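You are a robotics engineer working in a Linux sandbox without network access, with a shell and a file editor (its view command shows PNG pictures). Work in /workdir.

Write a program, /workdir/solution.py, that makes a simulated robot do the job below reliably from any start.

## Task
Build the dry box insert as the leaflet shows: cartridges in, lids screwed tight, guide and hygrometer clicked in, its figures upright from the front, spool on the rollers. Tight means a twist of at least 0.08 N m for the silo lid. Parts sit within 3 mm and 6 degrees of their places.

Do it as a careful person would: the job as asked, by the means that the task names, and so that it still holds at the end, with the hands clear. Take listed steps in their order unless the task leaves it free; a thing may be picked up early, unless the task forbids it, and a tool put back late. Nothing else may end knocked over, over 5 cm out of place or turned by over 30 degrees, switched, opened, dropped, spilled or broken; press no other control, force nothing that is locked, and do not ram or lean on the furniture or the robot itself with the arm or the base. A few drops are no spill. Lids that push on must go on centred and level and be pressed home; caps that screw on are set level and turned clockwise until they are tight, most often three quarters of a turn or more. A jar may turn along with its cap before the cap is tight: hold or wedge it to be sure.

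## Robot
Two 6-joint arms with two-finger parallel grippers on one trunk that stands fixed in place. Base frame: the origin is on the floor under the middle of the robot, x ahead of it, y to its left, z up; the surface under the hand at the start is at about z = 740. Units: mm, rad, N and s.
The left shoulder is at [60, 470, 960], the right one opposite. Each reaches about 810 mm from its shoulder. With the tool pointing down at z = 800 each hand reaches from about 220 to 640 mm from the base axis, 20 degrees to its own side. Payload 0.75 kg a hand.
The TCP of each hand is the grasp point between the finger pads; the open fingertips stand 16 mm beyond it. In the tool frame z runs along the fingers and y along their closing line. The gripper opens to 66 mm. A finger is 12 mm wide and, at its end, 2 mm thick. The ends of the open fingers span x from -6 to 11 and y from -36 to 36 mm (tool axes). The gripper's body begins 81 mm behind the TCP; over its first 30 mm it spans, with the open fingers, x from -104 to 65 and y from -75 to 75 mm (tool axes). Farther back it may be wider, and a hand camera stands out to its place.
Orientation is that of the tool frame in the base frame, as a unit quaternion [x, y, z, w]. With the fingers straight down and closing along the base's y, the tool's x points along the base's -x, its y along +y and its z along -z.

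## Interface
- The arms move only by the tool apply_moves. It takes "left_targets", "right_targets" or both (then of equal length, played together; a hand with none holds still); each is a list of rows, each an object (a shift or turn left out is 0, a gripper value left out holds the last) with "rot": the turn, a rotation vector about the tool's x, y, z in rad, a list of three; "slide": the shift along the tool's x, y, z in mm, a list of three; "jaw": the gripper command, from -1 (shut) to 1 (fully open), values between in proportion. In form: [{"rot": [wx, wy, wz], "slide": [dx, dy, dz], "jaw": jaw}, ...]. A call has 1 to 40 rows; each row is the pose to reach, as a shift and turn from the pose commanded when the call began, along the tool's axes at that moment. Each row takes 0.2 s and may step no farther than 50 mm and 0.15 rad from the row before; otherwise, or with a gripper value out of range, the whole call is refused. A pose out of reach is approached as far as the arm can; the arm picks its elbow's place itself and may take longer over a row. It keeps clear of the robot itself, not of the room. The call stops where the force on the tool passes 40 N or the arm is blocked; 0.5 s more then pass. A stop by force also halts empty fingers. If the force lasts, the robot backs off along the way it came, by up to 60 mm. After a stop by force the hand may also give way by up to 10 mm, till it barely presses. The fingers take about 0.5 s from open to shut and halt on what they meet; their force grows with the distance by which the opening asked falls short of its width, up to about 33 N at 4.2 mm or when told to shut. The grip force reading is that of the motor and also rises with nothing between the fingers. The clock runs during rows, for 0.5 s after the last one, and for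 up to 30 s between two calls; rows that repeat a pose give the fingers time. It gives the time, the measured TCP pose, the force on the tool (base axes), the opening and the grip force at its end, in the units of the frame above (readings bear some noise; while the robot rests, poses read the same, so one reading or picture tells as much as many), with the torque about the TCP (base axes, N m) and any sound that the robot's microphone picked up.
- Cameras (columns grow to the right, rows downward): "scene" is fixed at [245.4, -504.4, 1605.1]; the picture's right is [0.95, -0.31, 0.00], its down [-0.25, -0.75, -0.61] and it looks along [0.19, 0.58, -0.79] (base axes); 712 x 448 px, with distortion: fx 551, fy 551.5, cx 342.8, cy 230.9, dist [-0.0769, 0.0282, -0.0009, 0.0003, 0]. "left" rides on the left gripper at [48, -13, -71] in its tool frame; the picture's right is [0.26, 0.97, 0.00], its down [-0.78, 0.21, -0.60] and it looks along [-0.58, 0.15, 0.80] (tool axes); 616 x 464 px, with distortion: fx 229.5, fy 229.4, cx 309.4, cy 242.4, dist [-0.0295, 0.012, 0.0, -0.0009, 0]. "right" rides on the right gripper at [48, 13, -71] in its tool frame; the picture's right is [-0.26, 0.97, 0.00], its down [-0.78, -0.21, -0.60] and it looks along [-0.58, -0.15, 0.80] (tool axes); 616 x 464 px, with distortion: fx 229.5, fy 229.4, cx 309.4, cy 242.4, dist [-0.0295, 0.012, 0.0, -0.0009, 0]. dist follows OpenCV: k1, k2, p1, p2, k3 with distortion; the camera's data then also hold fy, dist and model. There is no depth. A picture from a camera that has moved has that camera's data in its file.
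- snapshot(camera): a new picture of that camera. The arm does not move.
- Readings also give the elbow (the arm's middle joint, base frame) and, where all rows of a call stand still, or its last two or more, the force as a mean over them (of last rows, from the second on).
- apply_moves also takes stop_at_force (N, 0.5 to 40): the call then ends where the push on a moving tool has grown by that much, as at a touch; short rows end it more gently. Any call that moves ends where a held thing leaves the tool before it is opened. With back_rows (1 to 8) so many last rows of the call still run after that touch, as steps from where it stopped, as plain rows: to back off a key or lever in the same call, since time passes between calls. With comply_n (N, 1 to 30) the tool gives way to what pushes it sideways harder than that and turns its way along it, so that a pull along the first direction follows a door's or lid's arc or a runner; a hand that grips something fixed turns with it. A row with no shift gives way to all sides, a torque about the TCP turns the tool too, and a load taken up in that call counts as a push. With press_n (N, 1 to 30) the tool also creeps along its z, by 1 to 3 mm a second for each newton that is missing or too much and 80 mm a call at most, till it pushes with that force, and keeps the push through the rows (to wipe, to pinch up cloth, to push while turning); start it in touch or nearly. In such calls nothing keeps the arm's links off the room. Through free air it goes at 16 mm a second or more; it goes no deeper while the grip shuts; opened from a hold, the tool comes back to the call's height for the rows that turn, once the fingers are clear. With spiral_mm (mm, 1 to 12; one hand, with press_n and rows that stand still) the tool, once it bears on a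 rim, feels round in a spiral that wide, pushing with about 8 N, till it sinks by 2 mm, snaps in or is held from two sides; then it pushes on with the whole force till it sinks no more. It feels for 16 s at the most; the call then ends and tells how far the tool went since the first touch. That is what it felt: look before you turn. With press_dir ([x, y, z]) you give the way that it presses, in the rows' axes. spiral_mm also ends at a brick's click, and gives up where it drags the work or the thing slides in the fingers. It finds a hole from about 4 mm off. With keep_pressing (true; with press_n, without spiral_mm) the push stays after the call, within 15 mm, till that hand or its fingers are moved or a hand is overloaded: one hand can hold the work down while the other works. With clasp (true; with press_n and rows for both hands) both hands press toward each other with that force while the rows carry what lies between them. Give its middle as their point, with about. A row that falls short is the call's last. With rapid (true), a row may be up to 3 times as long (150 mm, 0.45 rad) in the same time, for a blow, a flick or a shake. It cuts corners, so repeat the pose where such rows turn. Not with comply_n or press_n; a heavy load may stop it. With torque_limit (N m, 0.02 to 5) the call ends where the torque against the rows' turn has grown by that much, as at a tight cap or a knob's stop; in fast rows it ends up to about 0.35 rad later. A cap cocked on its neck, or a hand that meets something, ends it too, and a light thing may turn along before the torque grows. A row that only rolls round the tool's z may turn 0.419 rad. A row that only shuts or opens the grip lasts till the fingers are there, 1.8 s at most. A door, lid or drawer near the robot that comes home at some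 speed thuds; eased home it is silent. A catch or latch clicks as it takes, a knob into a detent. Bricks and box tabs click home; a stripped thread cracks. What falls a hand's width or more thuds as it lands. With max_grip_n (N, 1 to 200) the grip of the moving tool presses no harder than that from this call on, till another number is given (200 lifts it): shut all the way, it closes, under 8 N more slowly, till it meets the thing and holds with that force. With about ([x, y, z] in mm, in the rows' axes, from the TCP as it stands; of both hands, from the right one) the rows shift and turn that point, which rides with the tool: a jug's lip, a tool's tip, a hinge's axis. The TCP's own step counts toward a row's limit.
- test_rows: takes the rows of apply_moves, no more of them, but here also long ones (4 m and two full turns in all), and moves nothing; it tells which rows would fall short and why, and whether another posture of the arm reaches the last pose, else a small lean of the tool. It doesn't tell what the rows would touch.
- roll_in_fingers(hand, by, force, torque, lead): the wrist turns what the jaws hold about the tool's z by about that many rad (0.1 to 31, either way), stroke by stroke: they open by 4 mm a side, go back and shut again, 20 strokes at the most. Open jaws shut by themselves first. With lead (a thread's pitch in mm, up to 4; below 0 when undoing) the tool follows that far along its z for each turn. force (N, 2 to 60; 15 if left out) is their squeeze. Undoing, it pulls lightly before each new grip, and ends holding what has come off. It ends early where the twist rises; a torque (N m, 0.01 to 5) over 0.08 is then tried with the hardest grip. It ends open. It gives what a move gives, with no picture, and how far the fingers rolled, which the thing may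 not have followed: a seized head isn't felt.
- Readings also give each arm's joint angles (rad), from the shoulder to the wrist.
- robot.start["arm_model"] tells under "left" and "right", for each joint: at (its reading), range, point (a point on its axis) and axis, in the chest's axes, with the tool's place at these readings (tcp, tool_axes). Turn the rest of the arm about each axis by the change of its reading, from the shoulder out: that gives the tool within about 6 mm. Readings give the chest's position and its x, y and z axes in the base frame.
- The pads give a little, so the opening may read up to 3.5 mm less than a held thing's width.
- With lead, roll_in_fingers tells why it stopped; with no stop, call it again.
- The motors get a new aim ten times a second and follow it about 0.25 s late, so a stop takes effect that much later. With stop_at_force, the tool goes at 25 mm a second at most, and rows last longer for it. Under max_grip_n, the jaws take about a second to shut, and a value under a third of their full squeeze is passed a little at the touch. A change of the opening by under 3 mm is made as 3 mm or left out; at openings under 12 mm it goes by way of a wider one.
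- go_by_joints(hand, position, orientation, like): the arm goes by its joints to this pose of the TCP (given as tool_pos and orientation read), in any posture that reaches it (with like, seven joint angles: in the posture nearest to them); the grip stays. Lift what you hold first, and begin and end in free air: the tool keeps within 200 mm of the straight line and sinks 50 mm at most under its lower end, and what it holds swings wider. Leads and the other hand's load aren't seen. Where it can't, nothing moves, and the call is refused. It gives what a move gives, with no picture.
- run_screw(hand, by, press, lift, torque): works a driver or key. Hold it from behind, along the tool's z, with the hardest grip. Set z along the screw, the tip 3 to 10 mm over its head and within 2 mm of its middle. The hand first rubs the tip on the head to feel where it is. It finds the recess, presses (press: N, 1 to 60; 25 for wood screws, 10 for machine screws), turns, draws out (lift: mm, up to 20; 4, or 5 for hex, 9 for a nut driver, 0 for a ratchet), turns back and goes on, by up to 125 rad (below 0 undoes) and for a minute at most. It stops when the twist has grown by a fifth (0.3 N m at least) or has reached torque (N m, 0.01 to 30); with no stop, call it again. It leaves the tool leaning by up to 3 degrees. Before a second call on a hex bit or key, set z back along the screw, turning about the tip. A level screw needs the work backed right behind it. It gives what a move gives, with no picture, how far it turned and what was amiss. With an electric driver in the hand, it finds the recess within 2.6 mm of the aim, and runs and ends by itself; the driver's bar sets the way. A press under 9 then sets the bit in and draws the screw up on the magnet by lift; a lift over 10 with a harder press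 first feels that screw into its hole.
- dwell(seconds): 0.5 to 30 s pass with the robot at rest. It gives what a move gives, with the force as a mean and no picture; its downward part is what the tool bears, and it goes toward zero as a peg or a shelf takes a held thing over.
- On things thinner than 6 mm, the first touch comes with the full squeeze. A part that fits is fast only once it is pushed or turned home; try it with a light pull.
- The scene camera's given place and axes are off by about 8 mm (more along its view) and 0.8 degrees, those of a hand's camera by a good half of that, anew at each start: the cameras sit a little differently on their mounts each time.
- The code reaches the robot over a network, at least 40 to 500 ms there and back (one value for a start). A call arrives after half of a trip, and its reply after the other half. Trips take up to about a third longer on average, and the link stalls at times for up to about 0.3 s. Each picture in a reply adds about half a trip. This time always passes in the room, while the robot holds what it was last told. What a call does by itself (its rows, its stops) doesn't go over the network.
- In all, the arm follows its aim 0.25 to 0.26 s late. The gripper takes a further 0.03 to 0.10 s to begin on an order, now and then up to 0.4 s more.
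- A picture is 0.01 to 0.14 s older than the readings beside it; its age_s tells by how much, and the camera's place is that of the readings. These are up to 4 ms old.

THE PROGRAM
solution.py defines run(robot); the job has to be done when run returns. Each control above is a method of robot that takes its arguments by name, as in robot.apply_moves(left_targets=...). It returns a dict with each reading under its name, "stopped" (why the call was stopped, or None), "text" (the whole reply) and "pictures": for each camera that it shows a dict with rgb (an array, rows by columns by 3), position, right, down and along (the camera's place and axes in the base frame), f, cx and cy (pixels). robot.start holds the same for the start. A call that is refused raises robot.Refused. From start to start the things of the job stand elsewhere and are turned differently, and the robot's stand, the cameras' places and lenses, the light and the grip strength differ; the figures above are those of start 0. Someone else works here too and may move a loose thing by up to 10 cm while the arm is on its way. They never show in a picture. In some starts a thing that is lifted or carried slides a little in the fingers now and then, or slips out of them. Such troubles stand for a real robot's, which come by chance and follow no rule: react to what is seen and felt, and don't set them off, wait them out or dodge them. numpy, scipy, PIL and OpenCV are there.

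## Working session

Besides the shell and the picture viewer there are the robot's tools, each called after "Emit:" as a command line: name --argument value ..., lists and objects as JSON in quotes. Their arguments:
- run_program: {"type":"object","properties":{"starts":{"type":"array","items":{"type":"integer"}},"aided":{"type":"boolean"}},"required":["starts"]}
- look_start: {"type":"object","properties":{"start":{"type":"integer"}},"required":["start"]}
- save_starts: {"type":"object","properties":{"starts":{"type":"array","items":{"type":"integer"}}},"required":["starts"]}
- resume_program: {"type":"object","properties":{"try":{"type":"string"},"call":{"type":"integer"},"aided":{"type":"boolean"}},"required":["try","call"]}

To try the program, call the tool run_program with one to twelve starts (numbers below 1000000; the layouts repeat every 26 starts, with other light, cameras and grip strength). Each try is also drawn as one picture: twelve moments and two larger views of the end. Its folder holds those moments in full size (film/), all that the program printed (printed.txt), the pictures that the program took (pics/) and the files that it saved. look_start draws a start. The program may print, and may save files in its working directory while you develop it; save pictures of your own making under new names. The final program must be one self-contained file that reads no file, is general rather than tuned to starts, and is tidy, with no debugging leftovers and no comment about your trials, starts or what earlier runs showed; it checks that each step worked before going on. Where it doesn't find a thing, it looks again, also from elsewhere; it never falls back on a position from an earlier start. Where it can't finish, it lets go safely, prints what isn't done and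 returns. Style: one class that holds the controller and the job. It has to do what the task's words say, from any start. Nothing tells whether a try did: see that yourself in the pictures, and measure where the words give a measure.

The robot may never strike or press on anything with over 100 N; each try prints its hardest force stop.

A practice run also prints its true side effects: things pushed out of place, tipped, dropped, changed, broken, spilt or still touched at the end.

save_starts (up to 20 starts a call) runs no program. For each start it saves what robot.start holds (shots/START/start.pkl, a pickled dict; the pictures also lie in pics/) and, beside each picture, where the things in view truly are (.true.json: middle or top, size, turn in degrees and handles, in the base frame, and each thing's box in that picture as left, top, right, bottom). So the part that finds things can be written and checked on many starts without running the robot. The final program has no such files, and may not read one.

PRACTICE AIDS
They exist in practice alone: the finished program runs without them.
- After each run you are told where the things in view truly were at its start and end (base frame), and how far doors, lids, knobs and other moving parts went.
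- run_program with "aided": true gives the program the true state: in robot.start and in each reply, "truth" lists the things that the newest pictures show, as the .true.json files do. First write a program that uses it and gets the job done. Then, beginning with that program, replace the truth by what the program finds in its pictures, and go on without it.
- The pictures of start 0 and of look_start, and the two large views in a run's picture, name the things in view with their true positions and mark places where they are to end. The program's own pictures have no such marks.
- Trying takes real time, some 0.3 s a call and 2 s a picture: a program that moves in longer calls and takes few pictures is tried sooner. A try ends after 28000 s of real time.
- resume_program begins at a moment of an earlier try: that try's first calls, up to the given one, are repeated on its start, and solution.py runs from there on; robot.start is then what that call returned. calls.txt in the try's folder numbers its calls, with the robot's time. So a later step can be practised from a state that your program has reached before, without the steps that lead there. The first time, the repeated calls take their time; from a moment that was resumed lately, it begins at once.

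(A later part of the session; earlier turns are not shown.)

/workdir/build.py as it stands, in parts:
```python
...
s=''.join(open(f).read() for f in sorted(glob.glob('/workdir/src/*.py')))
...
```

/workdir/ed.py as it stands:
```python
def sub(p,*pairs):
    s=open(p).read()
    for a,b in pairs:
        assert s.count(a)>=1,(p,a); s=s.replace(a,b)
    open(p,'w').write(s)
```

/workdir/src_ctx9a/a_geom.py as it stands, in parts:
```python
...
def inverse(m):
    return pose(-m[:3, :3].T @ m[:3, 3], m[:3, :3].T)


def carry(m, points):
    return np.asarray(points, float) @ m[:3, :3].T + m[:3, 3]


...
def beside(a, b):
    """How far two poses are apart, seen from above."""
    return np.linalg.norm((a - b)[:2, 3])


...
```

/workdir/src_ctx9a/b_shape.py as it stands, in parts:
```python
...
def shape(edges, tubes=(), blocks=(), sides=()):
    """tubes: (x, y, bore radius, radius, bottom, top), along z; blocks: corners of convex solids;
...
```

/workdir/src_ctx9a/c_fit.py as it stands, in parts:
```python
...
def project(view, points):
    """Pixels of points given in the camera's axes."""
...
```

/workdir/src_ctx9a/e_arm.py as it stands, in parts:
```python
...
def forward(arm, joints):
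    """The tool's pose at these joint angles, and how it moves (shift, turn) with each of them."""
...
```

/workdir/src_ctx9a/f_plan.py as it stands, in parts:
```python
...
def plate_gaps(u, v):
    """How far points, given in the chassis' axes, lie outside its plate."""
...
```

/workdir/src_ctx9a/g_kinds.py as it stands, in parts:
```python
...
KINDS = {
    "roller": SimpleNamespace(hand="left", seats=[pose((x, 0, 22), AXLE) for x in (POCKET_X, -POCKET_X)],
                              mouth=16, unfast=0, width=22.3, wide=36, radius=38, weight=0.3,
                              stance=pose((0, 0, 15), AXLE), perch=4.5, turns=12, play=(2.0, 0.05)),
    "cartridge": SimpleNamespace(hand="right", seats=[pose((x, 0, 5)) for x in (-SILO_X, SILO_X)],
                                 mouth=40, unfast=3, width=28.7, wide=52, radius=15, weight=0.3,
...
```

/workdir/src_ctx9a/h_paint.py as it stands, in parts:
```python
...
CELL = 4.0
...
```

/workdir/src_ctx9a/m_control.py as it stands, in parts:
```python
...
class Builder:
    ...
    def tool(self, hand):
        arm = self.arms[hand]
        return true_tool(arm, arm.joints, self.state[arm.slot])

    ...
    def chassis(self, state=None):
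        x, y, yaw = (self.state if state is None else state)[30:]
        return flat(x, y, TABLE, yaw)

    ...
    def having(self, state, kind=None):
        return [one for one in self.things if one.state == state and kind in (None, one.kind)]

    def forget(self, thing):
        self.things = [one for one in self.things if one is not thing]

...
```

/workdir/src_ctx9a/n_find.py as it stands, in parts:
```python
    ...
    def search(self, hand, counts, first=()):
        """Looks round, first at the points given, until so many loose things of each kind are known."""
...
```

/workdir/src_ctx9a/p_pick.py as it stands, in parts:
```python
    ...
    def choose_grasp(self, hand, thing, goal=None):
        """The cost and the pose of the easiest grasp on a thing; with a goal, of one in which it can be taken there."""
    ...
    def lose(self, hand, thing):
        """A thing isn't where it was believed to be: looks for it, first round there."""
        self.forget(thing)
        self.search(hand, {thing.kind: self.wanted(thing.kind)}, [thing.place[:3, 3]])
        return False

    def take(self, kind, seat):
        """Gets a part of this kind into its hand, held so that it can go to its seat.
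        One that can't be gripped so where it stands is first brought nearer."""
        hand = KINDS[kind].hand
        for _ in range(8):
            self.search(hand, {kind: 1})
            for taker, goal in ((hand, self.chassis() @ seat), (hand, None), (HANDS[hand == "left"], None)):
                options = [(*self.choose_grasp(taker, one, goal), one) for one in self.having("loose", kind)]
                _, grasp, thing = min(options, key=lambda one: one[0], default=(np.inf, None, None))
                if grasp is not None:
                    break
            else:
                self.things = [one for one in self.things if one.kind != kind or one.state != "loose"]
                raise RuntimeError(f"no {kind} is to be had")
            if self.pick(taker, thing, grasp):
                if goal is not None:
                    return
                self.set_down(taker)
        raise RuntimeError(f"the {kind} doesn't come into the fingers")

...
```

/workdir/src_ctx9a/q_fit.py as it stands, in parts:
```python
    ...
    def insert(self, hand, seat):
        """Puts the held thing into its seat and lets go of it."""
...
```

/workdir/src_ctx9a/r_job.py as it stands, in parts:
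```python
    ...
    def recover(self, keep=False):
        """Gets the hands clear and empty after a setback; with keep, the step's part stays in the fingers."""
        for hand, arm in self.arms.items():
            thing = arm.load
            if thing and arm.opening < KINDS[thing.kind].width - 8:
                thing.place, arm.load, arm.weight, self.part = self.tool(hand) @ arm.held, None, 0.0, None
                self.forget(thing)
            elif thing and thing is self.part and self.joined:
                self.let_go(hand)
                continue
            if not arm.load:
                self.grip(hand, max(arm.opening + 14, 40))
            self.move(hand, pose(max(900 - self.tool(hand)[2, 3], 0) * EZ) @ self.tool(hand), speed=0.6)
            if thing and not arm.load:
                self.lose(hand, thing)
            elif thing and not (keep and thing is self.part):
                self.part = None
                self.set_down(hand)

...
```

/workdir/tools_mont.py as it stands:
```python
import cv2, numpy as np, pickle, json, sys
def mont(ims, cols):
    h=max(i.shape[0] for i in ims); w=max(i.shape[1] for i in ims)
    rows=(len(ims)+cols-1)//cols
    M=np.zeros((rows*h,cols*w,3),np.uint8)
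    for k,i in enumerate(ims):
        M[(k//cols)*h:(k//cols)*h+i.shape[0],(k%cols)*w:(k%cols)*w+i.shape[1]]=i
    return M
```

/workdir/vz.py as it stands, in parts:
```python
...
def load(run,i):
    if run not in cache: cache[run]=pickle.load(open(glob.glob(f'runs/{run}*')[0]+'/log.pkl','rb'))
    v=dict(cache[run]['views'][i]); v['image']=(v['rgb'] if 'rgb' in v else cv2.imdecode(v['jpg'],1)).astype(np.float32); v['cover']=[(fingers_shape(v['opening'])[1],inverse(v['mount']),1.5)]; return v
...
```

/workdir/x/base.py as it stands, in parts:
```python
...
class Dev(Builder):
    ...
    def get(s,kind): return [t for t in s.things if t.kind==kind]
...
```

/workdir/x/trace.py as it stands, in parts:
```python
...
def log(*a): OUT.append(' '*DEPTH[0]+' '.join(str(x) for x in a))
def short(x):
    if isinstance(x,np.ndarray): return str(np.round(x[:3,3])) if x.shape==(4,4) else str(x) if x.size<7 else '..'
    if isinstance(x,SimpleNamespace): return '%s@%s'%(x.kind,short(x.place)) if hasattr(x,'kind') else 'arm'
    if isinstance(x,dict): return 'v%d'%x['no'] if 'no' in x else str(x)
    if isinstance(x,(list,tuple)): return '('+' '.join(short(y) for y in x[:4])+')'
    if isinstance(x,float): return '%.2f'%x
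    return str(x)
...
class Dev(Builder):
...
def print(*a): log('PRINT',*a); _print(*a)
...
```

```bash
cd /workdir && cat src/h_paint.py; sed -n 1,20p src/d_parts.py; grep -n "def pointing" -A8 src/a_geom.py; grep -n "def guide_shape" -A16 src/d_parts.py
```

```text
# ---------------------------------------------------------------- colours
# Each kind's range of brightness, of red over green and of blue over green, as logarithms relative
# to the table's own; and the height and the size of the patch that shows it.

PAINTS = {
    "chassis": ((-1.2, -0.25, 0.11), (0.1, 0.1, 0.36), 6, None),
    "roller": ((-0.35, -0.25, 0.09), (1.0, 0.1, 0.36), 22, 9),
    "cartridge": ((-1.6, 0.2, -3.0), (0.2, 1.5, -0.3), 25, 9),
    "lid": ((-1.5, -1.5, 0.5), (0.2, -0.2, 2.0), 18, 12),
    "hygrometer": ((-9.0, -0.3, -0.3), (-1.0, 0.3, 0.3), 12, 13),
    "guide": ((-2.3, -3.0, -0.7), (0.0, -0.4, 0.05), 48, 9),
    "spool": ((-9.0, -0.2, -0.3), (-0.6, 1.0, 2.0), 75, 40),
}
LOOKOUTS = ((400, 250), (570, 250), (480, 70), (480, 430), (300, 100), (660, 80))
CELL = 4.0
CELLS = np.moveaxis(np.mgrid[200:790:CELL, -620:620:CELL], 0, -1)


def from_above(view, camera, height):
    """The logarithm of the picture on the cells of a level plane, and which cells show."""
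    points = carry(inverse(camera), np.dstack([CELLS, np.full(CELLS.shape[:2], TABLE + height)]))
    pixels = project(view, points)
    shows = (pixels > 0).all(-1) & (pixels < view["image"].shape[1::-1]).all(-1) & (points[..., 2] > 10)
    for form, place, _ in view["cover"]:
        back = inverse(place)
        shows[shows] = ~hidden(form, back[:3, 3], carry(back, points[shows]), 3.0)
    return np.log(sample(view["image"], pixels) + 8), shows


def paint_map(view, camera, kind):
    """On the cells: 1 where the kind's colour shows, -1 where another does, 0 where nothing shows."""
    low, high, height, _ = PAINTS[kind]
    colour, shows = from_above(view, camera, height)
    if shows.any():
        colour = colour - np.median(colour[shows], 0)
    tint = np.dstack([colour.mean(-1), colour[..., 0] - colour[..., 1], colour[..., 2] - colour[..., 1]])
    return (shows * np.where(((tint > low) & (tint < high)).all(-1), 1, -1)).astype(np.float32)


def patches(view, camera, kind):
    """The middles of the largest patches of a kind's colour."""
    paint, size = np.maximum(paint_map(view, camera, kind), 0), PAINTS[kind][3] / CELL
    dense = cv2.GaussianBlur(paint, (0, 0), size) - cv2.GaussianBlur(paint, (0, 0), 3 * size)
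    peaks = (dense > 0.15) & (dense >= cv2.dilate(dense, np.ones((9, 9))))
    labels, middles = cv2.connectedComponents((dense > 0.1).astype(np.uint8))[1], []
    for peak in np.argwhere(peaks)[np.argsort(-dense[peaks])[:10]]:
        cells, middle = CELLS[labels == labels[tuple(peak)]], CELLS[tuple(peak)]
        for _ in range(3):
            middle = cells[np.linalg.norm(cells - middle, axis=1) < 1.3 * max(KINDS[kind].radius, 20)].mean(0)
        near = np.linalg.norm(camera[:3, 3] - (*middle, TABLE)) < 490
        if near and all(np.hypot(*(middle - one)) > 8 for one in middles):
            middles.append(middle)
    return middles


def chassis_guesses(view, camera):
    """The places at which the chassis' plate covers the most of its colour, the likeliest first."""
    paint = paint_map(view, camera, "chassis")
    around = np.mgrid[-200:201:CELL, -200:201:CELL].reshape(2, -1).T
    found = []
    for yaw in np.radians(np.arange(0, 360, 6)):
        edge = plate_gaps(*(around @ rot(EZ * yaw)[:2, :2]).T)
        stencil = ((edge < 0) - 0.7 * (edge > 10) * (edge < 30)).astype(np.float32).reshape(101, 101)
        score = cv2.filter2D(paint, -1, stencil, borderType=cv2.BORDER_CONSTANT)
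        found.append((score.max(), *CELLS.reshape(-1, 2)[score.argmax()], yaw))
    found = np.array(found)
    peaks = found[(found[:, 0] >= np.roll(found[:, 0], 1)) & (found[:, 0] > np.roll(found[:, 0], -1))]
    return [flat(x, y, TABLE, yaw) for _, x, y, yaw in peaks[np.argsort(-peaks[:, 0])[:3]]]


def figures_up(view, place):
    """The hygrometer's place, turned so that the large figures of its display lie toward its y."""
    band = np.array([(x, y, DISPLAY) for x in (-11, -9.5, -8, -6.5, 6.5, 8, 9.5, 11) for y in (3, 4, 5, 6)])
    upper, lower = (sample(view["image"], project(view, carry(place, band * (1, side, 1)))).mean() for side in (1, -1))
    return place if upper < lower else place @ flat(0, 0, 0, np.pi)


# ---------------------------------------------------------------- the parts, in mm
# The chassis has its origin on the table between the silos, the guide's socket toward -x and its
# front toward -y. Round parts have their axis along z.

SILO_X, SILO_TOP, PLATE_TOP = 99.0, 43.8, 4.0
LEAD = 3.0 / (2 * np.pi)
RING_Y, RING_TOP, DISPLAY = -68.0, 12.0, 20.0
SOCKET_X, SOCKET_TOP = -146.0, 17.0
POCKET_X, POCKET_TOP = 40.0, 27.1
REST_X = -58.0
# The corners of a finger in the tool's axes, with y counted from its gripping face, and the point that grips.
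FINGER = np.array([(-0.94, -0.58, 16), (8.44, -0.48, 16), (8.44, 1.63, 16), (-21, 4.89, -40), (15.95, 16.37, -20),
                   (19, 3, -20), (-27, 7, -60), (-20, 45, -60), (30, 7, -50), (27, 45, -45), (21, 22, -22)])
PAD, LID_PAD = np.array([[3.0, 0.0, 8.0], [0.9, 0.0, 8.0]])


def chassis_shape():
    edges, tubes = [], []
93:def guide_shape(foot=22.0):
94-    """The guide, as it shows from this height up."""
95-    edges, corners = [], [block((-5.94, 5.94), (-9.75, 9.75), (0,))]
96-    for side in (-1, 1):
97-        face = pose((side * 5.94, 0, 72.25), [[0, 0, side], [side, 0, 0], [0, 1, 0]])
98-        edges += [turned(arc((0, 0, 0), 9.75, 16, 1, 1, GREEN, NONE, (0, 180)), face),
99-                  turned(arc((0, -0.5, 0.6), 5, 18, 1, 1, ORANGE / 2, ORANGE / 2), face)]
100-        edges += [line((side * 5.94, y * 9.75, foot), (side * 5.94, y * 9.75, 72.25), int(36 - foot / 2),
101-                       side * EX, y * EY, GREEN) for y in (-1, 1)]
102-        if not foot:
103-            edges.append(line((side * 5.94, -9.75, 0), (side * 5.94, 9.75, 0), 20, side * EX, -EZ, GREEN))
104-    for angle in np.radians(np.arange(0, 181, 20)):
105-        before, out, after = (rot(EX * (angle + step)) @ EY for step in (-0.175, 0, 0.175))
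106-        ends = [72.25 * EZ + 9.75 * out + x * EX for x in (-5.94, 5.94)]
107-        edges.append(line(*ends, 6, before, after, GREEN))
108-        corners.append(ends)
109-    return shape(edges, blocks=[np.vstack(corners)])
```

```bash
cd /workdir
ls runs/033_start117/film; python3 - <<'E'
import cv2,glob
f=sorted(glob.glob('/workdir/runs/033_start117/film/*'))
im=cv2.imread(f[-1]); print(im.shape,f[-1]); 
ims=[cv2.imread(x) for x in f[-2:]]
import numpy as np
cv2.imwrite('/workdir/v/a.png',np.hstack([cv2.resize(i,(800,int(800*i.shape[0]/i.shape[1]))) for i in ims]) if ims[0].shape==ims[1].shape else im)
E
```

```text
00_0s.png
01_49s.png
02_89s.png
03_133s.png
04_185s.png
05_262s.png
06_384s.png
07_540s.png
08_747s.png
09_877s.png
10_1033s.png
11_1117s.png
(400, 640, 3) /workdir/runs/033_start117/film/11_1117s.png
```

View /workdir/v/a.png

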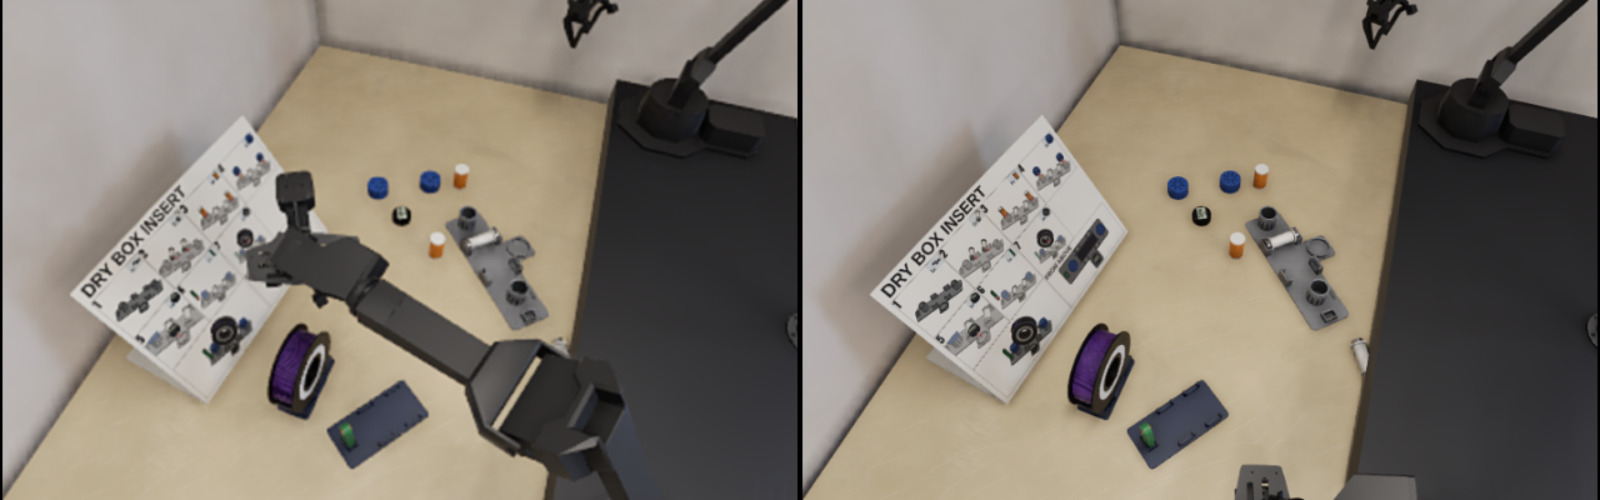

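```bash
cd /workdir && cat > x/drop2.py <<'E'
# fault injection: lets carried parts fall while the hand moves, to exercise the recovery code
DROP_KINDS={'roller':2,'cartridge':1,'lid':1,'hygrometer':1}
_send=Dev.send; PLAN={}; RNG=[None]
_grab=Dev.grab
def grab(s,hand,thing):
    if RNG[0] is None: RNG[0]=np.random.default_rng(int(abs(s.robot.start['left_tool_pos'][0])*100))
    ok=_grab(s,hand,thing); PLAN.clear()
    if ok and DROP_KINDS.get(thing.kind,0)>0 and s.setbacks==0:
        PLAN.update(call=RNG[0].choice([1,1,1,1,1,2]),share=RNG[0].uniform(0.08,0.95))
    return ok
Dev.grab=grab
def send(s,hand,aims,**o):
    A=s.arms[hand]
    if PLAN and A.load and A.jaw==-1 and len(aims)>2:
        PLAN['call']-=1
        if PLAN['call']<0:
            k=int(PLAN['share']*(len(aims)-2)); PLAN.clear(); DROP_KINDS[A.load.kind]-=1; real=s.robot.apply_moves; j=(KINDS[A.load.kind].width+12)/33-1
            at=forward(A,aims[k])[0]@A.held; v=(forward(A,aims[k+1])[0]-forward(A,aims[k])[0])[:3,3]*5
            log('PRINT Slip injected',A.load.kind,short(at),'v',v.round(),'in chassis',short(inverse(s.chassis())@at))
            def fake(**kw):
                rows=kw[hand+'_targets'][:k+2]
                for r in rows[k:]: r['jaw']=j
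                real(**{hand+'_targets':rows}); rep=real(**{hand+'_targets':[{'jaw':-1}]*2}); rep['stopped']='left the tool'
                s.robot.dwell(seconds=3); s.robot.snapshot(camera='scene'); C=s.chassis()
                log('PRINT Lies',[(short(P),'yaw %d tilt %d'%(t['yaw'],t['tilt']),short(inverse(C)@P)) for kk,P,t in sorted([o for o in TRUTH['now'] if o[0]==A.load.kind],key=lambda o:np.linalg.norm((o[1]-at)[:2,3]))[:2]])
                return rep
            s.robot.apply_moves=fake
            try: return _send(s,hand,aims,**o)
            finally: del s.robot.apply_moves
    return _send(s,hand,aims,**o)
Dev.send=send
E
python3 - <<'E'
from ed import sub
sub('src/r_job.py',('''                thing.place, arm.load, arm.weight, self.part = self.tool(hand) @ arm.held, None, 0.0, None
                self.forget(thing)
''','''                thing.place, thing.state, arm.load, arm.weight = self.tool(hand) @ arm.held, "loose", None, 0.0
                # Right over its seat it may have fallen in.
                if beside(thing.place, self.chassis() @ self.steps[0][1]) > 20:
                    self.part = None
'''),
('''            if thing and not arm.load:
                self.lose(hand, thing)
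            elif thing and not (keep and thing is self.part):
''','''            if thing and not arm.load and thing is not self.part:
                self.lose(hand, thing)
            elif arm.load and not (keep and thing is self.part):
'''))
sub('src/p_pick.py',('''                options = [(*self.choose_grasp(taker, one, goal), one) for one in self.having("loose", kind)]
''','''                options = [(*self.choose_grasp(taker, one, goal), one) for one in strays or self.having("loose", kind)]
'''),
('''            self.search(hand, {kind: 1})
''','''            self.search(hand, {kind: 1})
            strays = [one for one in self.having("loose", kind)
                      if plate_gaps(*(inverse(self.chassis()) @ one.place)[:2, 3]) < 0]
'''),
('''        One that can't be gripped so where it stands is first brought nearer."""''','''        One that lies on the chassis goes first; one that can't be gripped so where it stands is brought nearer."""'''))
sub('src/h_paint.py',('np.mgrid[200:790:CELL','np.mgrid[180:790:CELL'),('(300, 100), (660, 80))','(300, 100), (660, 80), (270, 300))'))
E
grep -n "def plate_gaps" -A8 src/*.py; python3 build.py x/trace.py x/drop2.py
```

```text
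src/f_plan.py:5:def plate_gaps(u, v):
src/f_plan.py-6-    """How far points, given in the chassis' axes, lie outside its plate."""
src/f_plan.py-7-    gaps = []
src/f_plan.py-8-    for middle_u, middle_v, half_u, half_v in ((-18.5, 0, 141.5, 42), (0, -48, 28, 48)):
src/f_plan.py-9-        du, dv = np.abs(u - middle_u) - half_u, np.abs(v - middle_v) - half_v
src/f_plan.py-10-        gaps.append(np.hypot(np.maximum(du, 0), np.maximum(dv, 0)) + np.minimum(np.maximum(du, dv), 0))
src/f_plan.py-11-    return np.minimum(*gaps)
src/f_plan.py-12-
src/f_plan.py-13-
1982 lines
```

Emit:
run_program --starts '[141,142,143,144,148,149,150,152]' --aided true

```text
start 141: the program ran to its end; ended at 1298 s after 622 calls; force stops 0; side effects: none; picture: runs/035_start141/film.png
truly, at the start (base frame, mm): insert chassis middle [536.0, 27.0, 762.0], turned -167.0 degrees; spool roller middle [420.0, 265.0, 760.0], turned 13.0 degrees; spool roller middle [432.0, 211.0, 760.0], turned 13.0 degrees; desiccant cartridge middle [477.0, -111.0, 767.0], turned -58.0 degrees; desiccant cartridge middle [372.0, -140.0, 767.0], turned -81.0 degrees; sample spool middle [616.0, 279.0, 815.0], turned -101.0 degrees; silo lid middle [472.0, -202.0, 754.0], turned -95.0 degrees; silo lid middle [528.0, -298.0, 754.0], turned -59.0 degrees; hygrometer middle [698.0, -214.0, 750.0], turned 47.0 degrees; filament guide middle [409.0, 316.0, 785.0], turned -77.0 degrees; roller rest middle [421.0, 259.0, 750.0], turned -77.0 degrees; spool chock middle [616.0, 279.0, 752.0], turned -101.0 degrees
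truly, at the end (base frame, mm): insert chassis middle [326.0, -10.0, 762.0], turned -46.0 degrees; spool roller middle [330.0, 25.0, 762.0], turned 45.0 degrees; spool roller middle [387.0, -32.0, 762.0], turned -136.0 degrees; desiccant cartridge middle [289.0, 66.0, 772.0], turned -104.0 degrees; desiccant cartridge middle [413.0, -222.0, 755.0], turned -53.0 degrees; sample spool middle [616.0, 279.0, 815.0], turned -101.0 degrees; silo lid middle [472.0, -202.0, 754.0], turned -95.0 degrees; silo lid middle [528.0, -298.0, 754.0], turned -59.0 degrees; hygrometer middle [698.0, -214.0, 750.0], turned 47.0 degrees; filament guide middle [408.0, 317.0, 785.0], turned -77.0 degrees; roller rest middle [421.0, 260.0, 750.0], turned -77.0 degrees
Setback: the roller has slipped out of the fingers.
Setback: the roller has slipped out of the fingers.
Setback: the roller isn't in its seat.
Setback: the cartridge has slipped out of the fingers.
Setback: no cartridge is to be had.
Setback: no cartridge is to be had.
Setback: no cartridge is to be had.
Setback: no cartridge is to be had.
Setback: no cartridge is to be had.
Setback: no cartridge is to be had.
Not done: cartridge, lid, lid, hygrometer, guide, spool.

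start 142: the program ran to its end; ended at 669 s after 375 calls; force stops 0; side effects: none; picture: runs/035_start142/film.png
truly, at the start (base frame, mm): insert chassis middle [536.0, -56.0, 762.0], turned 176.0 degrees; spool roller middle [400.0, 168.0, 760.0], turned 24.0 degrees; spool roller middle [422.0, 117.0, 760.0], turned 24.0 degrees; desiccant cartridge middle [565.0, -177.0, 767.0], turned -63.0 degrees; desiccant cartridge middle [443.0, -298.0, 767.0], turned 63.0 degrees; sample spool middle [612.0, 237.0, 815.0], turned -53.0 degrees; silo lid middle [539.0, -264.0, 754.0], turned 78.0 degrees; silo lid middle [625.0, -383.0, 754.0], turned -116.0 degrees; hygrometer middle [635.0, -196.0, 750.0], turned -91.0 degrees; filament guide middle [378.0, 215.0, 785.0], turned -66.0 degrees; roller rest middle [402.0, 162.0, 750.0], turned -66.0 degrees
truly, at the end (base frame, mm): insert chassis middle [342.0, -46.0, 762.0], turned -36.0 degrees; spool roller middle [340.0, -11.0, 762.0], turned -125.0 degrees; spool roller middle [405.0, -59.0, 762.0], turned -126.0 degrees; desiccant cartridge middle [565.0, -177.0, 767.0], turned -63.0 degrees; desiccant cartridge middle [337.0, -72.0, 779.0], turned 31.0 degrees; sample spool middle [612.0, 237.0, 815.0], turned -53.0 degrees; silo lid middle [539.0, -264.0, 754.0], turned 78.0 degrees; silo lid middle [625.0, -383.0, 754.0], turned -116.0 degrees; hygrometer middle [635.0, -196.0, 750.0], turned -91.0 degrees; filament guide middle [378.0, 216.0, 785.0], turned -66.0 degrees; roller rest middle [402.0, 163.0, 750.0], turned -66.0 degrees
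Setback: the roller has slipped out of the fingers.
Setback: the roller has slipped out of the fingers.
Setback: the cartridge has slipped out of the fingers.
Setback: the cartridge doesn't come into the fingers.
Setback: the cartridge doesn't come into the fingers.
Setback: the cartridge doesn't come into the fingers.
Setback: the cartridge doesn't come into the fingers.
Setback: the cartridge doesn't come into the fingers.
Not done: cartridge, cartridge, lid, lid, hygrometer, guide, spool.

start 143: the program ran to its end; ended at 1244 s after 608 calls; force stops 0; side effects: none; picture: runs/035_start143/film.png
truly, at the start (base frame, mm): insert chassis middle [417.0, 109.0, 762.0], turned -166.0 degrees; spool roller middle [460.0, 346.0, 760.0], turned -36.0 degrees; spool roller middle [428.0, 301.0, 760.0], turned -36.0 degrees; desiccant cartridge middle [464.0, -23.0, 767.0], turned 1.0 degrees; desiccant cartridge middle [466.0, -223.0, 767.0], turned -89.0 degrees; sample spool middle [601.0, 322.0, 815.0], turned -91.0 degrees; silo lid middle [634.0, -144.0, 754.0], turned -93.0 degrees; silo lid middle [530.0, -199.0, 754.0], turned -49.0 degrees; hygrometer middle [560.0, -87.0, 750.0], turned -64.0 degrees; filament guide middle [490.0, 388.0, 785.0], turned -126.0 degrees; roller rest middle [456.0, 341.0, 750.0], turned -126.0 degrees; spool chock middle [601.0, 322.0, 752.0], turned -91.0 degrees
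truly, at the end (base frame, mm): insert chassis middle [324.0, -43.0, 762.0], turned -47.0 degrees; spool roller middle [329.0, -9.0, 762.0], turned -137.0 degrees; spool roller middle [383.0, -68.0, 762.0], turned -137.0 degrees; desiccant cartridge middle [436.0, -179.0, 755.0], turned -143.0 degrees; sample spool middle [601.0, 322.0, 815.0], turned -91.0 degrees; silo lid middle [634.0, -144.0, 754.0], turned -93.0 degrees; silo lid middle [530.0, -199.0, 754.0], turned -49.0 degrees; hygrometer middle [560.0, -87.0, 750.0], turned -64.0 degrees; filament guide middle [489.0, 389.0, 785.0], turned -128.0 degrees; roller rest middle [455.0, 342.0, 750.0], turned -127.0 degrees; spool chock middle [601.0, 322.0, 752.0], turned -91.0 degrees
Setback: the roller has slipped out of the fingers.
Setback: the roller has slipped out of the fingers.
Setback: the cartridge has slipped out of the fingers.
Setback: no cartridge is to be had.
Setback: no cartridge is to be had.
Setback: no cartridge is to be had.
Setback: no cartridge is to be had.
Setback: no cartridge is to be had.
Setback: no cartridge is to be had.
Not done: cartridge, lid, lid, hygrometer, guide, spool.

start 144: the program ran to its end; ended at 1339 s after 618 calls; force stops 0; side effects: none; picture: runs/035_start144/film.png
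truly, at the start (base frame, mm): insert chassis middle [527.0, 32.0, 762.0], turned 71.0 degrees; spool roller middle [433.0, 326.0, 760.0], turned 21.0 degrees; spool roller middle [453.0, 275.0, 760.0], turned 21.0 degrees; desiccant cartridge middle [382.0, -164.0, 767.0], turned -64.0 degrees; desiccant cartridge middle [442.0, -268.0, 767.0], turned -166.0 degrees; sample spool middle [692.0, 284.0, 815.0], turned -100.0 degrees; silo lid middle [577.0, -197.0, 754.0], turned -92.0 degrees; silo lid middle [536.0, -306.0, 754.0], turned 88.0 degrees; hygrometer middle [698.0, -253.0, 750.0], turned -93.0 degrees; filament guide middle [414.0, 375.0, 785.0], turned -69.0 degrees; roller rest middle [435.0, 321.0, 750.0], turned -69.0 degrees
truly, at the end (base frame, mm): insert chassis middle [344.0, -26.0, 762.0], turned -37.0 degrees; spool roller middle [344.0, 9.0, 762.0], turned -127.0 degrees; spool roller middle [408.0, -40.0, 762.0], turned -127.0 degrees; desiccant cartridge middle [294.0, -46.0, 761.0], turned -123.0 degrees; desiccant cartridge middle [296.0, 44.0, 772.0], turned 150.0 degrees; sample spool middle [692.0, 284.0, 815.0], turned -100.0 degrees; silo lid middle [577.0, -197.0, 754.0], turned -92.0 degrees; silo lid middle [536.0, -306.0, 754.0], turned 88.0 degrees; hygrometer middle [698.0, -253.0, 750.0], turned -93.0 degrees; filament guide middle [414.0, 374.0, 785.0], turned -68.0 degrees; roller rest middle [435.0, 321.0, 750.0], turned -69.0 degrees
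Setback: the roller has slipped out of the fingers.
Setback: the roller isn't in its seat.
Setback: the roller has slipped out of the fingers.
Setback: the cartridge has slipped out of the fingers.
Setback: no cartridge is to be had.
Setback: no cartridge is to be had.
Setback: no cartridge is to be had.
Setback: no cartridge is to be had.
Setback: no cartridge is to be had.
Setback: no cartridge is to be had.
Not done: cartridge, lid, lid, hygrometer, guide, spool.

start 148: the program ran to its end; ended at 1322 s after 613 calls; force stops 0; side effects: none; picture: runs/035_start148/film.png
truly, at the start (base frame, mm): insert chassis middle [519.0, 17.0, 762.0], turned -33.0 degrees; spool roller middle [422.0, 260.0, 760.0], turned -7.0 degrees; spool roller middle [416.0, 206.0, 760.0], turned -7.0 degrees; desiccant cartridge middle [443.0, -200.0, 767.0], turned -54.0 degrees; desiccant cartridge middle [408.0, -269.0, 767.0], turned -96.0 degrees; sample spool middle [597.0, 342.0, 815.0], turned -121.0 degrees; silo lid middle [542.0, -164.0, 754.0], turned -108.0 degrees; silo lid middle [511.0, -321.0, 754.0], turned -86.0 degrees; hygrometer middle [704.0, -242.0, 750.0], turned -25.0 degrees; filament guide middle [428.0, 312.0, 785.0], turned -97.0 degrees; roller rest middle [422.0, 254.0, 750.0], turned -97.0 degrees
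truly, at the end (base frame, mm): insert chassis middle [355.0, -29.0, 762.0], turned -32.0 degrees; spool roller middle [351.0, 4.0, 762.0], turned 58.0 degrees; spool roller middle [419.0, -38.0, 762.0], turned -122.0 degrees; desiccant cartridge middle [300.0, 35.0, 772.0], turned -97.0 degrees; desiccant cartridge middle [411.0, -157.0, 755.0], turned 124.0 degrees; sample spool middle [597.0, 342.0, 815.0], turned -121.0 degrees; silo lid middle [542.0, -164.0, 754.0], turned -108.0 degrees; silo lid middle [511.0, -321.0, 754.0], turned -86.0 degrees; hygrometer middle [704.0, -242.0, 750.0], turned -25.0 degrees; filament guide middle [428.0, 312.0, 785.0], turned -97.0 degrees; roller rest middle [421.0, 254.0, 750.0], turned -97.0 degrees; spool chock middle [597.0, 342.0, 752.0], turned -121.0 degrees
Setback: the roller has slipped out of the fingers.
Setback: the roller has slipped out of the fingers.
Setback: the cartridge has slipped out of the fingers.
Setback: no cartridge is to be had.
Setback: no cartridge is to be had.
Setback: no cartridge is to be had.
Setback: no cartridge is to be had.
Setback: no cartridge is to be had.
Setback: no cartridge is to be had.
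Not done: cartridge, lid, lid, hygrometer, guide, spool.

start 149: the program ran to its end; ended at 1197 s after 585 calls; force stops 0; side effects: none; picture: runs/035_start149/film.png
truly, at the start (base frame, mm): insert chassis middle [537.0, -69.0, 762.0], turned -19.0 degrees; spool roller middle [503.0, 162.0, 760.0], turned -31.0 degrees; spool roller middle [475.0, 115.0, 760.0], turned -31.0 degrees; desiccant cartridge middle [466.0, -247.0, 767.0], turned -110.0 degrees; desiccant cartridge middle [363.0, -281.0, 767.0], turned -14.0 degrees; sample spool middle [676.0, 208.0, 815.0], turned -89.0 degrees; silo lid middle [554.0, -266.0, 754.0], turned -66.0 degrees; silo lid middle [561.0, -407.0, 754.0], turned 82.0 degrees; hygrometer middle [669.0, -232.0, 750.0], turned -163.0 degrees; filament guide middle [531.0, 207.0, 785.0], turned -121.0 degrees; roller rest middle [500.0, 157.0, 750.0], turned -121.0 degrees
truly, at the end (base frame, mm): insert chassis middle [349.0, -31.0, 762.0], turned -38.0 degrees; spool roller middle [349.0, 4.0, 762.0], turned -128.0 degrees; spool roller middle [412.0, -46.0, 762.0], turned -128.0 degrees; desiccant cartridge middle [442.0, -204.0, 755.0], turned -151.0 degrees; desiccant cartridge middle [302.0, 40.0, 772.0], turned -59.0 degrees; sample spool middle [676.0, 208.0, 815.0], turned -89.0 degrees; silo lid middle [554.0, -266.0, 754.0], turned -66.0 degrees; silo lid middle [561.0, -407.0, 754.0], turned 82.0 degrees; hygrometer middle [669.0, -232.0, 750.0], turned -163.0 degrees; filament guide middle [531.0, 208.0, 785.0], turned -122.0 degrees
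Setback: the roller has slipped out of the fingers.
Setback: the roller has slipped out of the fingers.
Setback: the cartridge has slipped out of the fingers.
Setback: no cartridge is to be had.
Setback: no cartridge is to be had.
Setback: no cartridge is to be had.
Setback: no cartridge is to be had.
Setback: no cartridge is to be had.
Setback: no cartridge is to be had.
Not done: cartridge, lid, lid, hygrometer, guide, spool.

start 150: the program ran to its end; ended at 1323 s after 602 calls; force stops 0; side effects: none; picture: runs/035_start150/film.png
truly, at the start (base frame, mm): insert chassis middle [531.0, -55.0, 762.0], turned -16.0 degrees; spool roller middle [440.0, 318.0, 760.0], turned 36.0 degrees; spool roller middle [472.0, 273.0, 760.0], turned 36.0 degrees; desiccant cartridge middle [449.0, -213.0, 767.0], turned -72.0 degrees; desiccant cartridge middle [451.0, -274.0, 767.0], turned -83.0 degrees; sample spool middle [626.0, 330.0, 815.0], turned -74.0 degrees; silo lid middle [579.0, -220.0, 754.0], turned -69.0 degrees; silo lid middle [567.0, -297.0, 754.0], turned -56.0 degrees; hygrometer middle [668.0, -241.0, 750.0], turned -47.0 degrees; filament guide middle [409.0, 360.0, 785.0], turned -54.0 degrees; roller rest middle [443.0, 313.0, 750.0], turned -54.0 degrees
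truly, at the end (base frame, mm): insert chassis middle [346.0, -35.0, 762.0], turned -26.0 degrees; spool roller middle [339.0, -1.0, 762.0], turned -116.0 degrees; spool roller middle [411.0, -36.0, 762.0], turned -116.0 degrees; desiccant cartridge middle [404.0, -124.0, 755.0], turned -127.0 degrees; desiccant cartridge middle [286.0, 25.0, 772.0], turned -114.0 degrees; sample spool middle [626.0, 330.0, 815.0], turned -74.0 degrees; silo lid middle [579.0, -220.0, 754.0], turned -69.0 degrees; silo lid middle [567.0, -297.0, 754.0], turned -56.0 degrees; hygrometer middle [668.0, -241.0, 750.0], turned -47.0 degrees; filament guide middle [350.0, 236.0, 785.0], turned -57.0 degrees; roller rest middle [381.0, 187.0, 750.0], turned -57.0 degrees
Setback: the roller has slipped out of the fingers.
Setback: the roller has slipped out of the fingers.
Setback: the cartridge has slipped out of the fingers.
Setback: no cartridge is to be had.
Setback: no cartridge is to be had.
Setback: no cartridge is to be had.
Setback: no cartridge is to be had.
Setback: no cartridge is to be had.
Setback: no cartridge is to be had.
Not done: cartridge, lid, lid, hygrometer, guide, spool.

start 152: the program ran to its end; ended at 1366 s after 591 calls; force stops 0; side effects: none; picture: runs/035_start152/film.png
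truly, at the start (base frame, mm): insert chassis middle [404.0, -72.0, 762.0], turned -99.0 degrees; spool roller middle [462.0, 193.0, 760.0], turned 12.0 degrees; spool roller middle [473.0, 139.0, 760.0], turned 12.0 degrees; desiccant cartridge middle [542.0, -210.0, 767.0], turned -107.0 degrees; desiccant cartridge middle [378.0, -295.0, 767.0], turned -67.0 degrees; sample spool middle [597.0, 77.0, 815.0], turned -116.0 degrees; silo lid middle [454.0, -297.0, 754.0], turned -73.0 degrees; silo lid middle [600.0, -332.0, 754.0], turned -128.0 degrees; hygrometer middle [617.0, -203.0, 750.0], turned -50.0 degrees; filament guide middle [451.0, 244.0, 785.0], turned -78.0 degrees; roller rest middle [463.0, 188.0, 750.0], turned -78.0 degrees; spool chock middle [597.0, 77.0, 752.0], turned -116.0 degrees
truly, at the end (base frame, mm): insert chassis middle [339.0, -26.0, 762.0], turned -38.0 degrees; spool roller middle [339.0, 9.0, 762.0], turned 51.0 degrees; spool roller middle [402.0, -41.0, 762.0], turned -128.0 degrees; desiccant cartridge middle [492.0, -215.0, 755.0], turned -85.0 degrees; desiccant cartridge middle [292.0, 46.0, 772.0], turned -117.0 degrees; sample spool middle [597.0, 77.0, 815.0], turned -116.0 degrees; silo lid middle [454.0, -297.0, 754.0], turned -73.0 degrees; silo lid middle [600.0, -332.0, 754.0], turned -128.0 degrees; hygrometer middle [617.0, -203.0, 750.0], turned -50.0 degrees; filament guide middle [450.0, 245.0, 785.0], turned -78.0 degrees; roller rest middle [462.0, 188.0, 750.0], turned -78.0 degrees
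Setback: the roller has slipped out of the fingers.
Setback: the roller has slipped out of the fingers.
Setback: the cartridge has slipped out of the fingers.
Setback: no cartridge is to be had.
Setback: no cartridge is to be had.
Setback: no cartridge is to be had.
Setback: no cartridge is to be had.
Setback: no cartridge is to be had.
Setback: no cartridge is to be had.
Not done: cartridge, lid, lid, hygrometer, guide, spool.
```

```bash
cd /workdir && grep -h "Slip injected\|PRINT Lies" runs/035*/trace.txt | sed 's/PRINT //' | cut -c1-150 | paste - - | sed 's/  */ /g' | cut -c1-215; grep -n "def cartridge_shape" -A10 src/d_parts.py; grep -n "def pointing" -A6 src/*.py;  grep -n "^def \(pivot\|between\|apart\|beside\|level\|flat\|heading\)" -A3 src/a_geom.py
```

```text
 Slip injected roller [388. -35. 799.] v [ 0. -1. -30.] in chassis [46. 6. 59.]	 Lies [('[387. -32. 762.]', 'yaw -138 tilt 8', '[43. 7. 22.]'), ('[420. 265. 760.]', 'yaw 13 tilt 5', '[-158. 228. 20.]')]
 Slip injected roller [332. 23. 797.] v [ -5. -3. -31.] in chassis [-35. 1. 57.]	 Lies [('[331. 28. 768.]', 'yaw -135 tilt 29', '[-39. 4. 28.]'), ('[387. -32. 762.]', 'yaw -138 tilt 7', '[43. 6. 22.]')]
 Slip injected cartridge [333. -26. 800.] v [-32. 78. 20.] in chassis [ 4. -31. 60.]	 Lies [('[ 477. -111. 740.]', 'yaw -58 tilt 0', '[163. 20. 0.]'), ('[ 413. -222. 734.]', 'yaw -53 tilt 90', '[ 203. -102. -6.]')]
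 Slip injected roller [415. 52. 806.] v [ -5. -35. 4.] in chassis [-18. 85. 66.]	 Lies [('[398. 20. 755.]', 'yaw -39 tilt 173', '[-14. 50. 15.]'), ('[400. 168. 760.]', 'yaw 24 tilt 5', '[-97. 172. 20.]')]
 Slip injected roller [393. 135. 813.] v [-11. -28. 3.] in chassis [-85. 141. 73.]	 Lies [('[397. 144. 767.]', 'yaw 3 tilt 23', '[-87. 151. 27.]'), ('[405. -59. 762.]', 'yaw -125 tilt 156', '[ 36. -11. 22.]')]
 Slip injected cartridge [335. -57. 815.] v [-49. 103. 17.] in chassis [-21. -49. 75.]	 Lies [('[337. -72. 752.]', 'yaw 31 tilt 0', '[-11. -60. 12.]'), ('[ 565. -177. 740.]', 'yaw -63 tilt 0', '[236. -16. 0.]')]
 Slip injected roller [391. -23. 817.] v [-12. -74. 5.] in chassis [ 8. 38. 77.]	 Lies [('[417. 34. 755.]', 'yaw -118 tilt 22', '[-17. 96. 15.]'), ('[460. 346. 760.]', 'yaw -36 tilt 5', '[-214. 341. 20.]')]
 Slip injected roller [462. 319. 804.] v [-21. -53. 3.] in chassis [-193. 324. 64.]	 Lies [('[472. 354. 763.]', 'yaw -69 tilt 58', '[-212. 356. 23.]')]
 Slip injected cartridge [ 403. -125. 825.] v [-86. 119. 0.] in chassis [ 90. -22. 85.]	 Lies [('[ 436. -179. 734.]', 'yaw -143 tilt 90', '[152. -36. -6.]'), ('[464. -23. 740.]', 'yaw 1 tilt 0', '[57. 92. 0.]')]
 Slip injected roller [408. -41. 821.] v [ -4. -20. 2.] in chassis [43. 5. 81.]	 Lies [('[420. -22. 771.]', 'yaw -126 tilt 26', '[40. 28. 31.]'), ('[433. 327. 760.]', 'yaw 21 tilt 5', '[-165. 311. 20.]')]
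 Slip injected roller [422. 242. 807.] v [-20. -61. 4.] in chassis [-121. 235. 67.]	 Lies [('[414. 259. 759.]', 'yaw 20 tilt 25', '[-137. 244. 19.]'), ('[408. -40. 762.]', 'yaw -127 tilt 7', '[42. 4. 22.]')]
 Slip injected cartridge [332. -39. 805.] v [-40. 93. 25.] in chassis [-18. -41. 65.]	 Lies [('[294. -46. 734.]', 'yaw -123 tilt 106', '[-45. -70. -6.]'), ('[ 442. -268. 740.]', 'yaw -166 tilt 0', '[ 208. -155. 0.]'
 Slip injected roller [420. 195. 797.] v [ -1. -29. 3.] in chassis [-86. 194. 57.]	 Lies [('[416. 205. 760.]', 'yaw -7 tilt 23', '[-95. 200. 20.]'), ('[422. 260. 760.]', 'yaw -7 tilt 4', '[-120. 249. 20.]')]
 Slip injected roller [363. 39. 817.] v [-14. -42. 5.] in chassis [-49. 32. 77.]	 Lies [('[382. 65. 766.]', 'yaw -121 tilt 40', '[-47. 64. 26.]'), ('[419. -37. 762.]', 'yaw -122 tilt 3', '[39. -1. 22.]')]
 Slip injected cartridge [ 377. -151. 793.] v [-50. 140. 23.] in chassis [ 66. -120. 53.]	 Lies [('[ 411. -157. 734.]', 'yaw 124 tilt 90', '[ 98. -107. -6.]'), ('[ 443. -200. 740.]', 'yaw -55 tilt 0', '[ 148. -125. 
 Slip injected roller [452. 41. 807.] v [-21. -49. 7.] in chassis [13. 92. 67.]	 Lies [('[451. 59. 755.]', 'yaw -67 tilt 11', '[ 1. 105. 15.]'), ('[504. 164. 760.]', 'yaw -32 tilt 6', '[-23. 220. 20.]')]
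 Slip injected roller [352. 4. 802.] v [ 1. 1. -46.] in chassis [-39. 0. 62.]	 Lies [('[349. 6. 762.]', 'yaw -129 tilt 23', '[-43. -0. 22.]'), ('[412. -45. 762.]', 'yaw -129 tilt 27', '[38. -1. 22.]')]
 Slip injected cartridge [ 461. -223. 790.] v [-42. 72. 13.] in chassis [ 188. -108. 50.]	 Lies [('[ 442. -204. 734.]', 'yaw -151 tilt 90', '[ 161. -105. -6.]'), ('[ 363. -281. 740.]', 'yaw -14 tilt 0', '[ 148. -215
 Slip injected roller [469. 241. 797.] v [ -9. -41. 3.] in chassis [-39. 281. 57.]	 Lies [('[435. 246. 759.]', 'yaw 34 tilt 25', '[-71. 270. 19.]'), ('[440. 318. 760.]', 'yaw 36 tilt 5', '[-99. 336. 20.]')]
 Slip injected roller [371. 115. 811.] v [-23. -66. 6.] in chassis [-67. 123. 71.]	 Lies [('[285. 101. 755.]', 'yaw -58 tilt 49', '[-137. 72. 15.]'), ('[411. -38. 762.]', 'yaw -116 tilt 7', '[38. 4. 22.]')]
 Slip injected cartridge [352. -59. 807.] v [-83. 114. 24.] in chassis [ -5. -41. 67.]	 Lies [('[ 404. -124. 734.]', 'yaw -127 tilt 90', '[ 71. -76. -6.]'), ('[ 451. -274. 740.]', 'yaw -83 tilt 0', '[ 181. -189. 0.]
 Slip injected roller [406. -44. 802.] v [ 1. 2. -47.] in chassis [40. 6. 62.]	 Lies [('[401. -46. 762.]', 'yaw -128 tilt 7', '[37. 2. 22.]'), ('[461. 194. 760.]', 'yaw 12 tilt 5', '[-66. 227. 20.]')]
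 Slip injected roller [446. 159. 811.] v [-22. -33. 3.] in chassis [-55. 190. 71.]	 Lies [('[442. 161. 757.]', 'yaw 13 tilt 9', '[-60. 189. 17.]'), ('[401. -46. 762.]', 'yaw -128 tilt 7', '[37. 2. 22.]')]
 Slip injected cartridge [ 548. -205. 833.] v [-27. 27. 68.] in chassis [252. -30. 93.]	 Lies [('[ 492. -215. 735.]', 'yaw -85 tilt 90', '[215. -73. -5.]'), ('[ 378. -295. 740.]', 'yaw -67 tilt 0', '[ 176. -207. 0.]
52:def cartridge_shape():
53-    return shape([arc((0, 0, 54), 14.8, 48, 1, 1, GREY), arc((0, 0, 50), 14.6, 48, -1, 1, -ORANGE),
54-                  arc((0, 0, 4.5), 14.3, 48, -1, 1, ORANGE)],
55-                 [(0, 0, 0, 13.8, 0, 50), (0, 0, 0, 14.7, 50, 54)], sides=[(0, 0, 14.55, 6, 44, 14, ORANGE)])
56-
57-
58-def lid_shape():
59-    return shape([arc((0, 0, 27.2), 22.55, 72, 1, 1, BLUE, LIGHT / 2), arc((0, 0, 1), 22.8, 72, -1, 1, BLUE)],
60-                 [(0, 0, 0, 22.4, 1, 27.2)], sides=[(0, 0, 23.1, 2, 25, 12, BLUE)])
61-
62-
src/e_arm.py:19:def pointing(yaw, pitch=0.0, lean=0.0):
src/e_arm.py-20-    """Tool axes with the fingers down and the camera looking toward yaw; then the fingers are
src/e_arm.py-21-    tipped that way by pitch, and to the left of it by lean."""
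src/e_arm.py-22-    return rot(EZ * yaw) @ rot(-EY * pitch) @ rot(EX * lean) @ DOWN
src/e_arm.py-23-
src/e_arm.py-24-
src/e_arm.py-25-def make_arm(model, chest):
43:def flat(x, y, z, yaw=0.0):
44-    return pose((x, y, z), rot(EZ * yaw))
45-
46-
--
66:def apart(a, b):
67-    """One figure for how far two poses are apart: about a mm for each mm or degree."""
68-    return np.linalg.norm(gap(a, b) * (1, 1, 1, 60, 60, 60))
69-
--
71:def beside(a, b):
72-    """How far two poses are apart, seen from above."""
73-    return np.linalg.norm((a - b)[:2, 3])
74-
--
76:def pivot(point, turn):
77-    """The pose of a turn, given as a rotation vector, about a point."""
78-    return pose(point, rot(turn)) @ pose(-np.asarray(point))
79-
--
85:def heading(v):
86-    return float(np.arctan2(v[1], v[0]))
87-
88-
89:def level(yaw):
90-    return np.array([np.cos(yaw), np.sin(yaw), 0.0])
91-
92-
93:def between(a, b):
94-    """The smallest rotation that turns direction a into direction b."""
95-    axis = np.cross(a, b)
96-    return rot(unit(axis) * np.arctan2(np.linalg.norm(axis), np.dot(a, b)))
```

```bash
cd /workdir && cat > t_lie.py <<'E'
from dev import *
# collect views that show a toppled cartridge/guide
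out=[]
for run in sorted(glob.glob('runs/035*'))+glob.glob('runs/032_start113'):
    V=pickle.load(open(run+'/log.pkl','rb'))['views']; n=0
    for v in V:
        for t in v['truth']:
            if t['name'] in('desiccant cartridge','filament guide') and 60<t['tilt']<120 and not v['held'] and n<14:
                p=carry(inverse(v['cam']),np.array(t['centre'])); px=project(v,p)
                if 0<p[2] and np.linalg.norm(p)<450 and 30<px[0]<586 and 30<px[1]<434: out.append((run,v,t,px)); n+=1
pickle.dump(out,open('v/lie.pkl','wb')); print(len(out)); print(out[0][2]); print(out[-1][2])
ims=[]; last=None
for run,v,t,px in out:
    k=[r for r,*_ in out].count(run)
    if [i for i in ims if i[0]==run].__len__()>=3: continue
    im=cv2.copyMakeBorder(cv2.imdecode(v['jpg'],1)[...,::-1].copy(),45,45,45,45,0); x,y=px.astype(int)
    ims.append((run,cv2.resize(im[y:y+90,x:x+90],None,fx=2,fy=2,interpolation=cv2.INTER_CUBIC)))
cv2.imwrite('v/a.png',mont([i[1] for i in ims],8))
E
python3 t_lie.py
```

```text
107
{'name': 'desiccant cartridge', 'centre': [413.0, -222.0, 755.0], 'size': [30.0, 30.0, 54.0], 'yaw': -53.0, 'tilt': 90, 'foot_top_z': [734.0, 776.0]}
{'name': 'filament guide', 'centre': [187.0, 104.0, 747.0], 'size': [16.0, 20.0, 82.0], 'yaw': -161.0, 'tilt': 88, 'foot_top_z': [738.0, 756.0]}
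```

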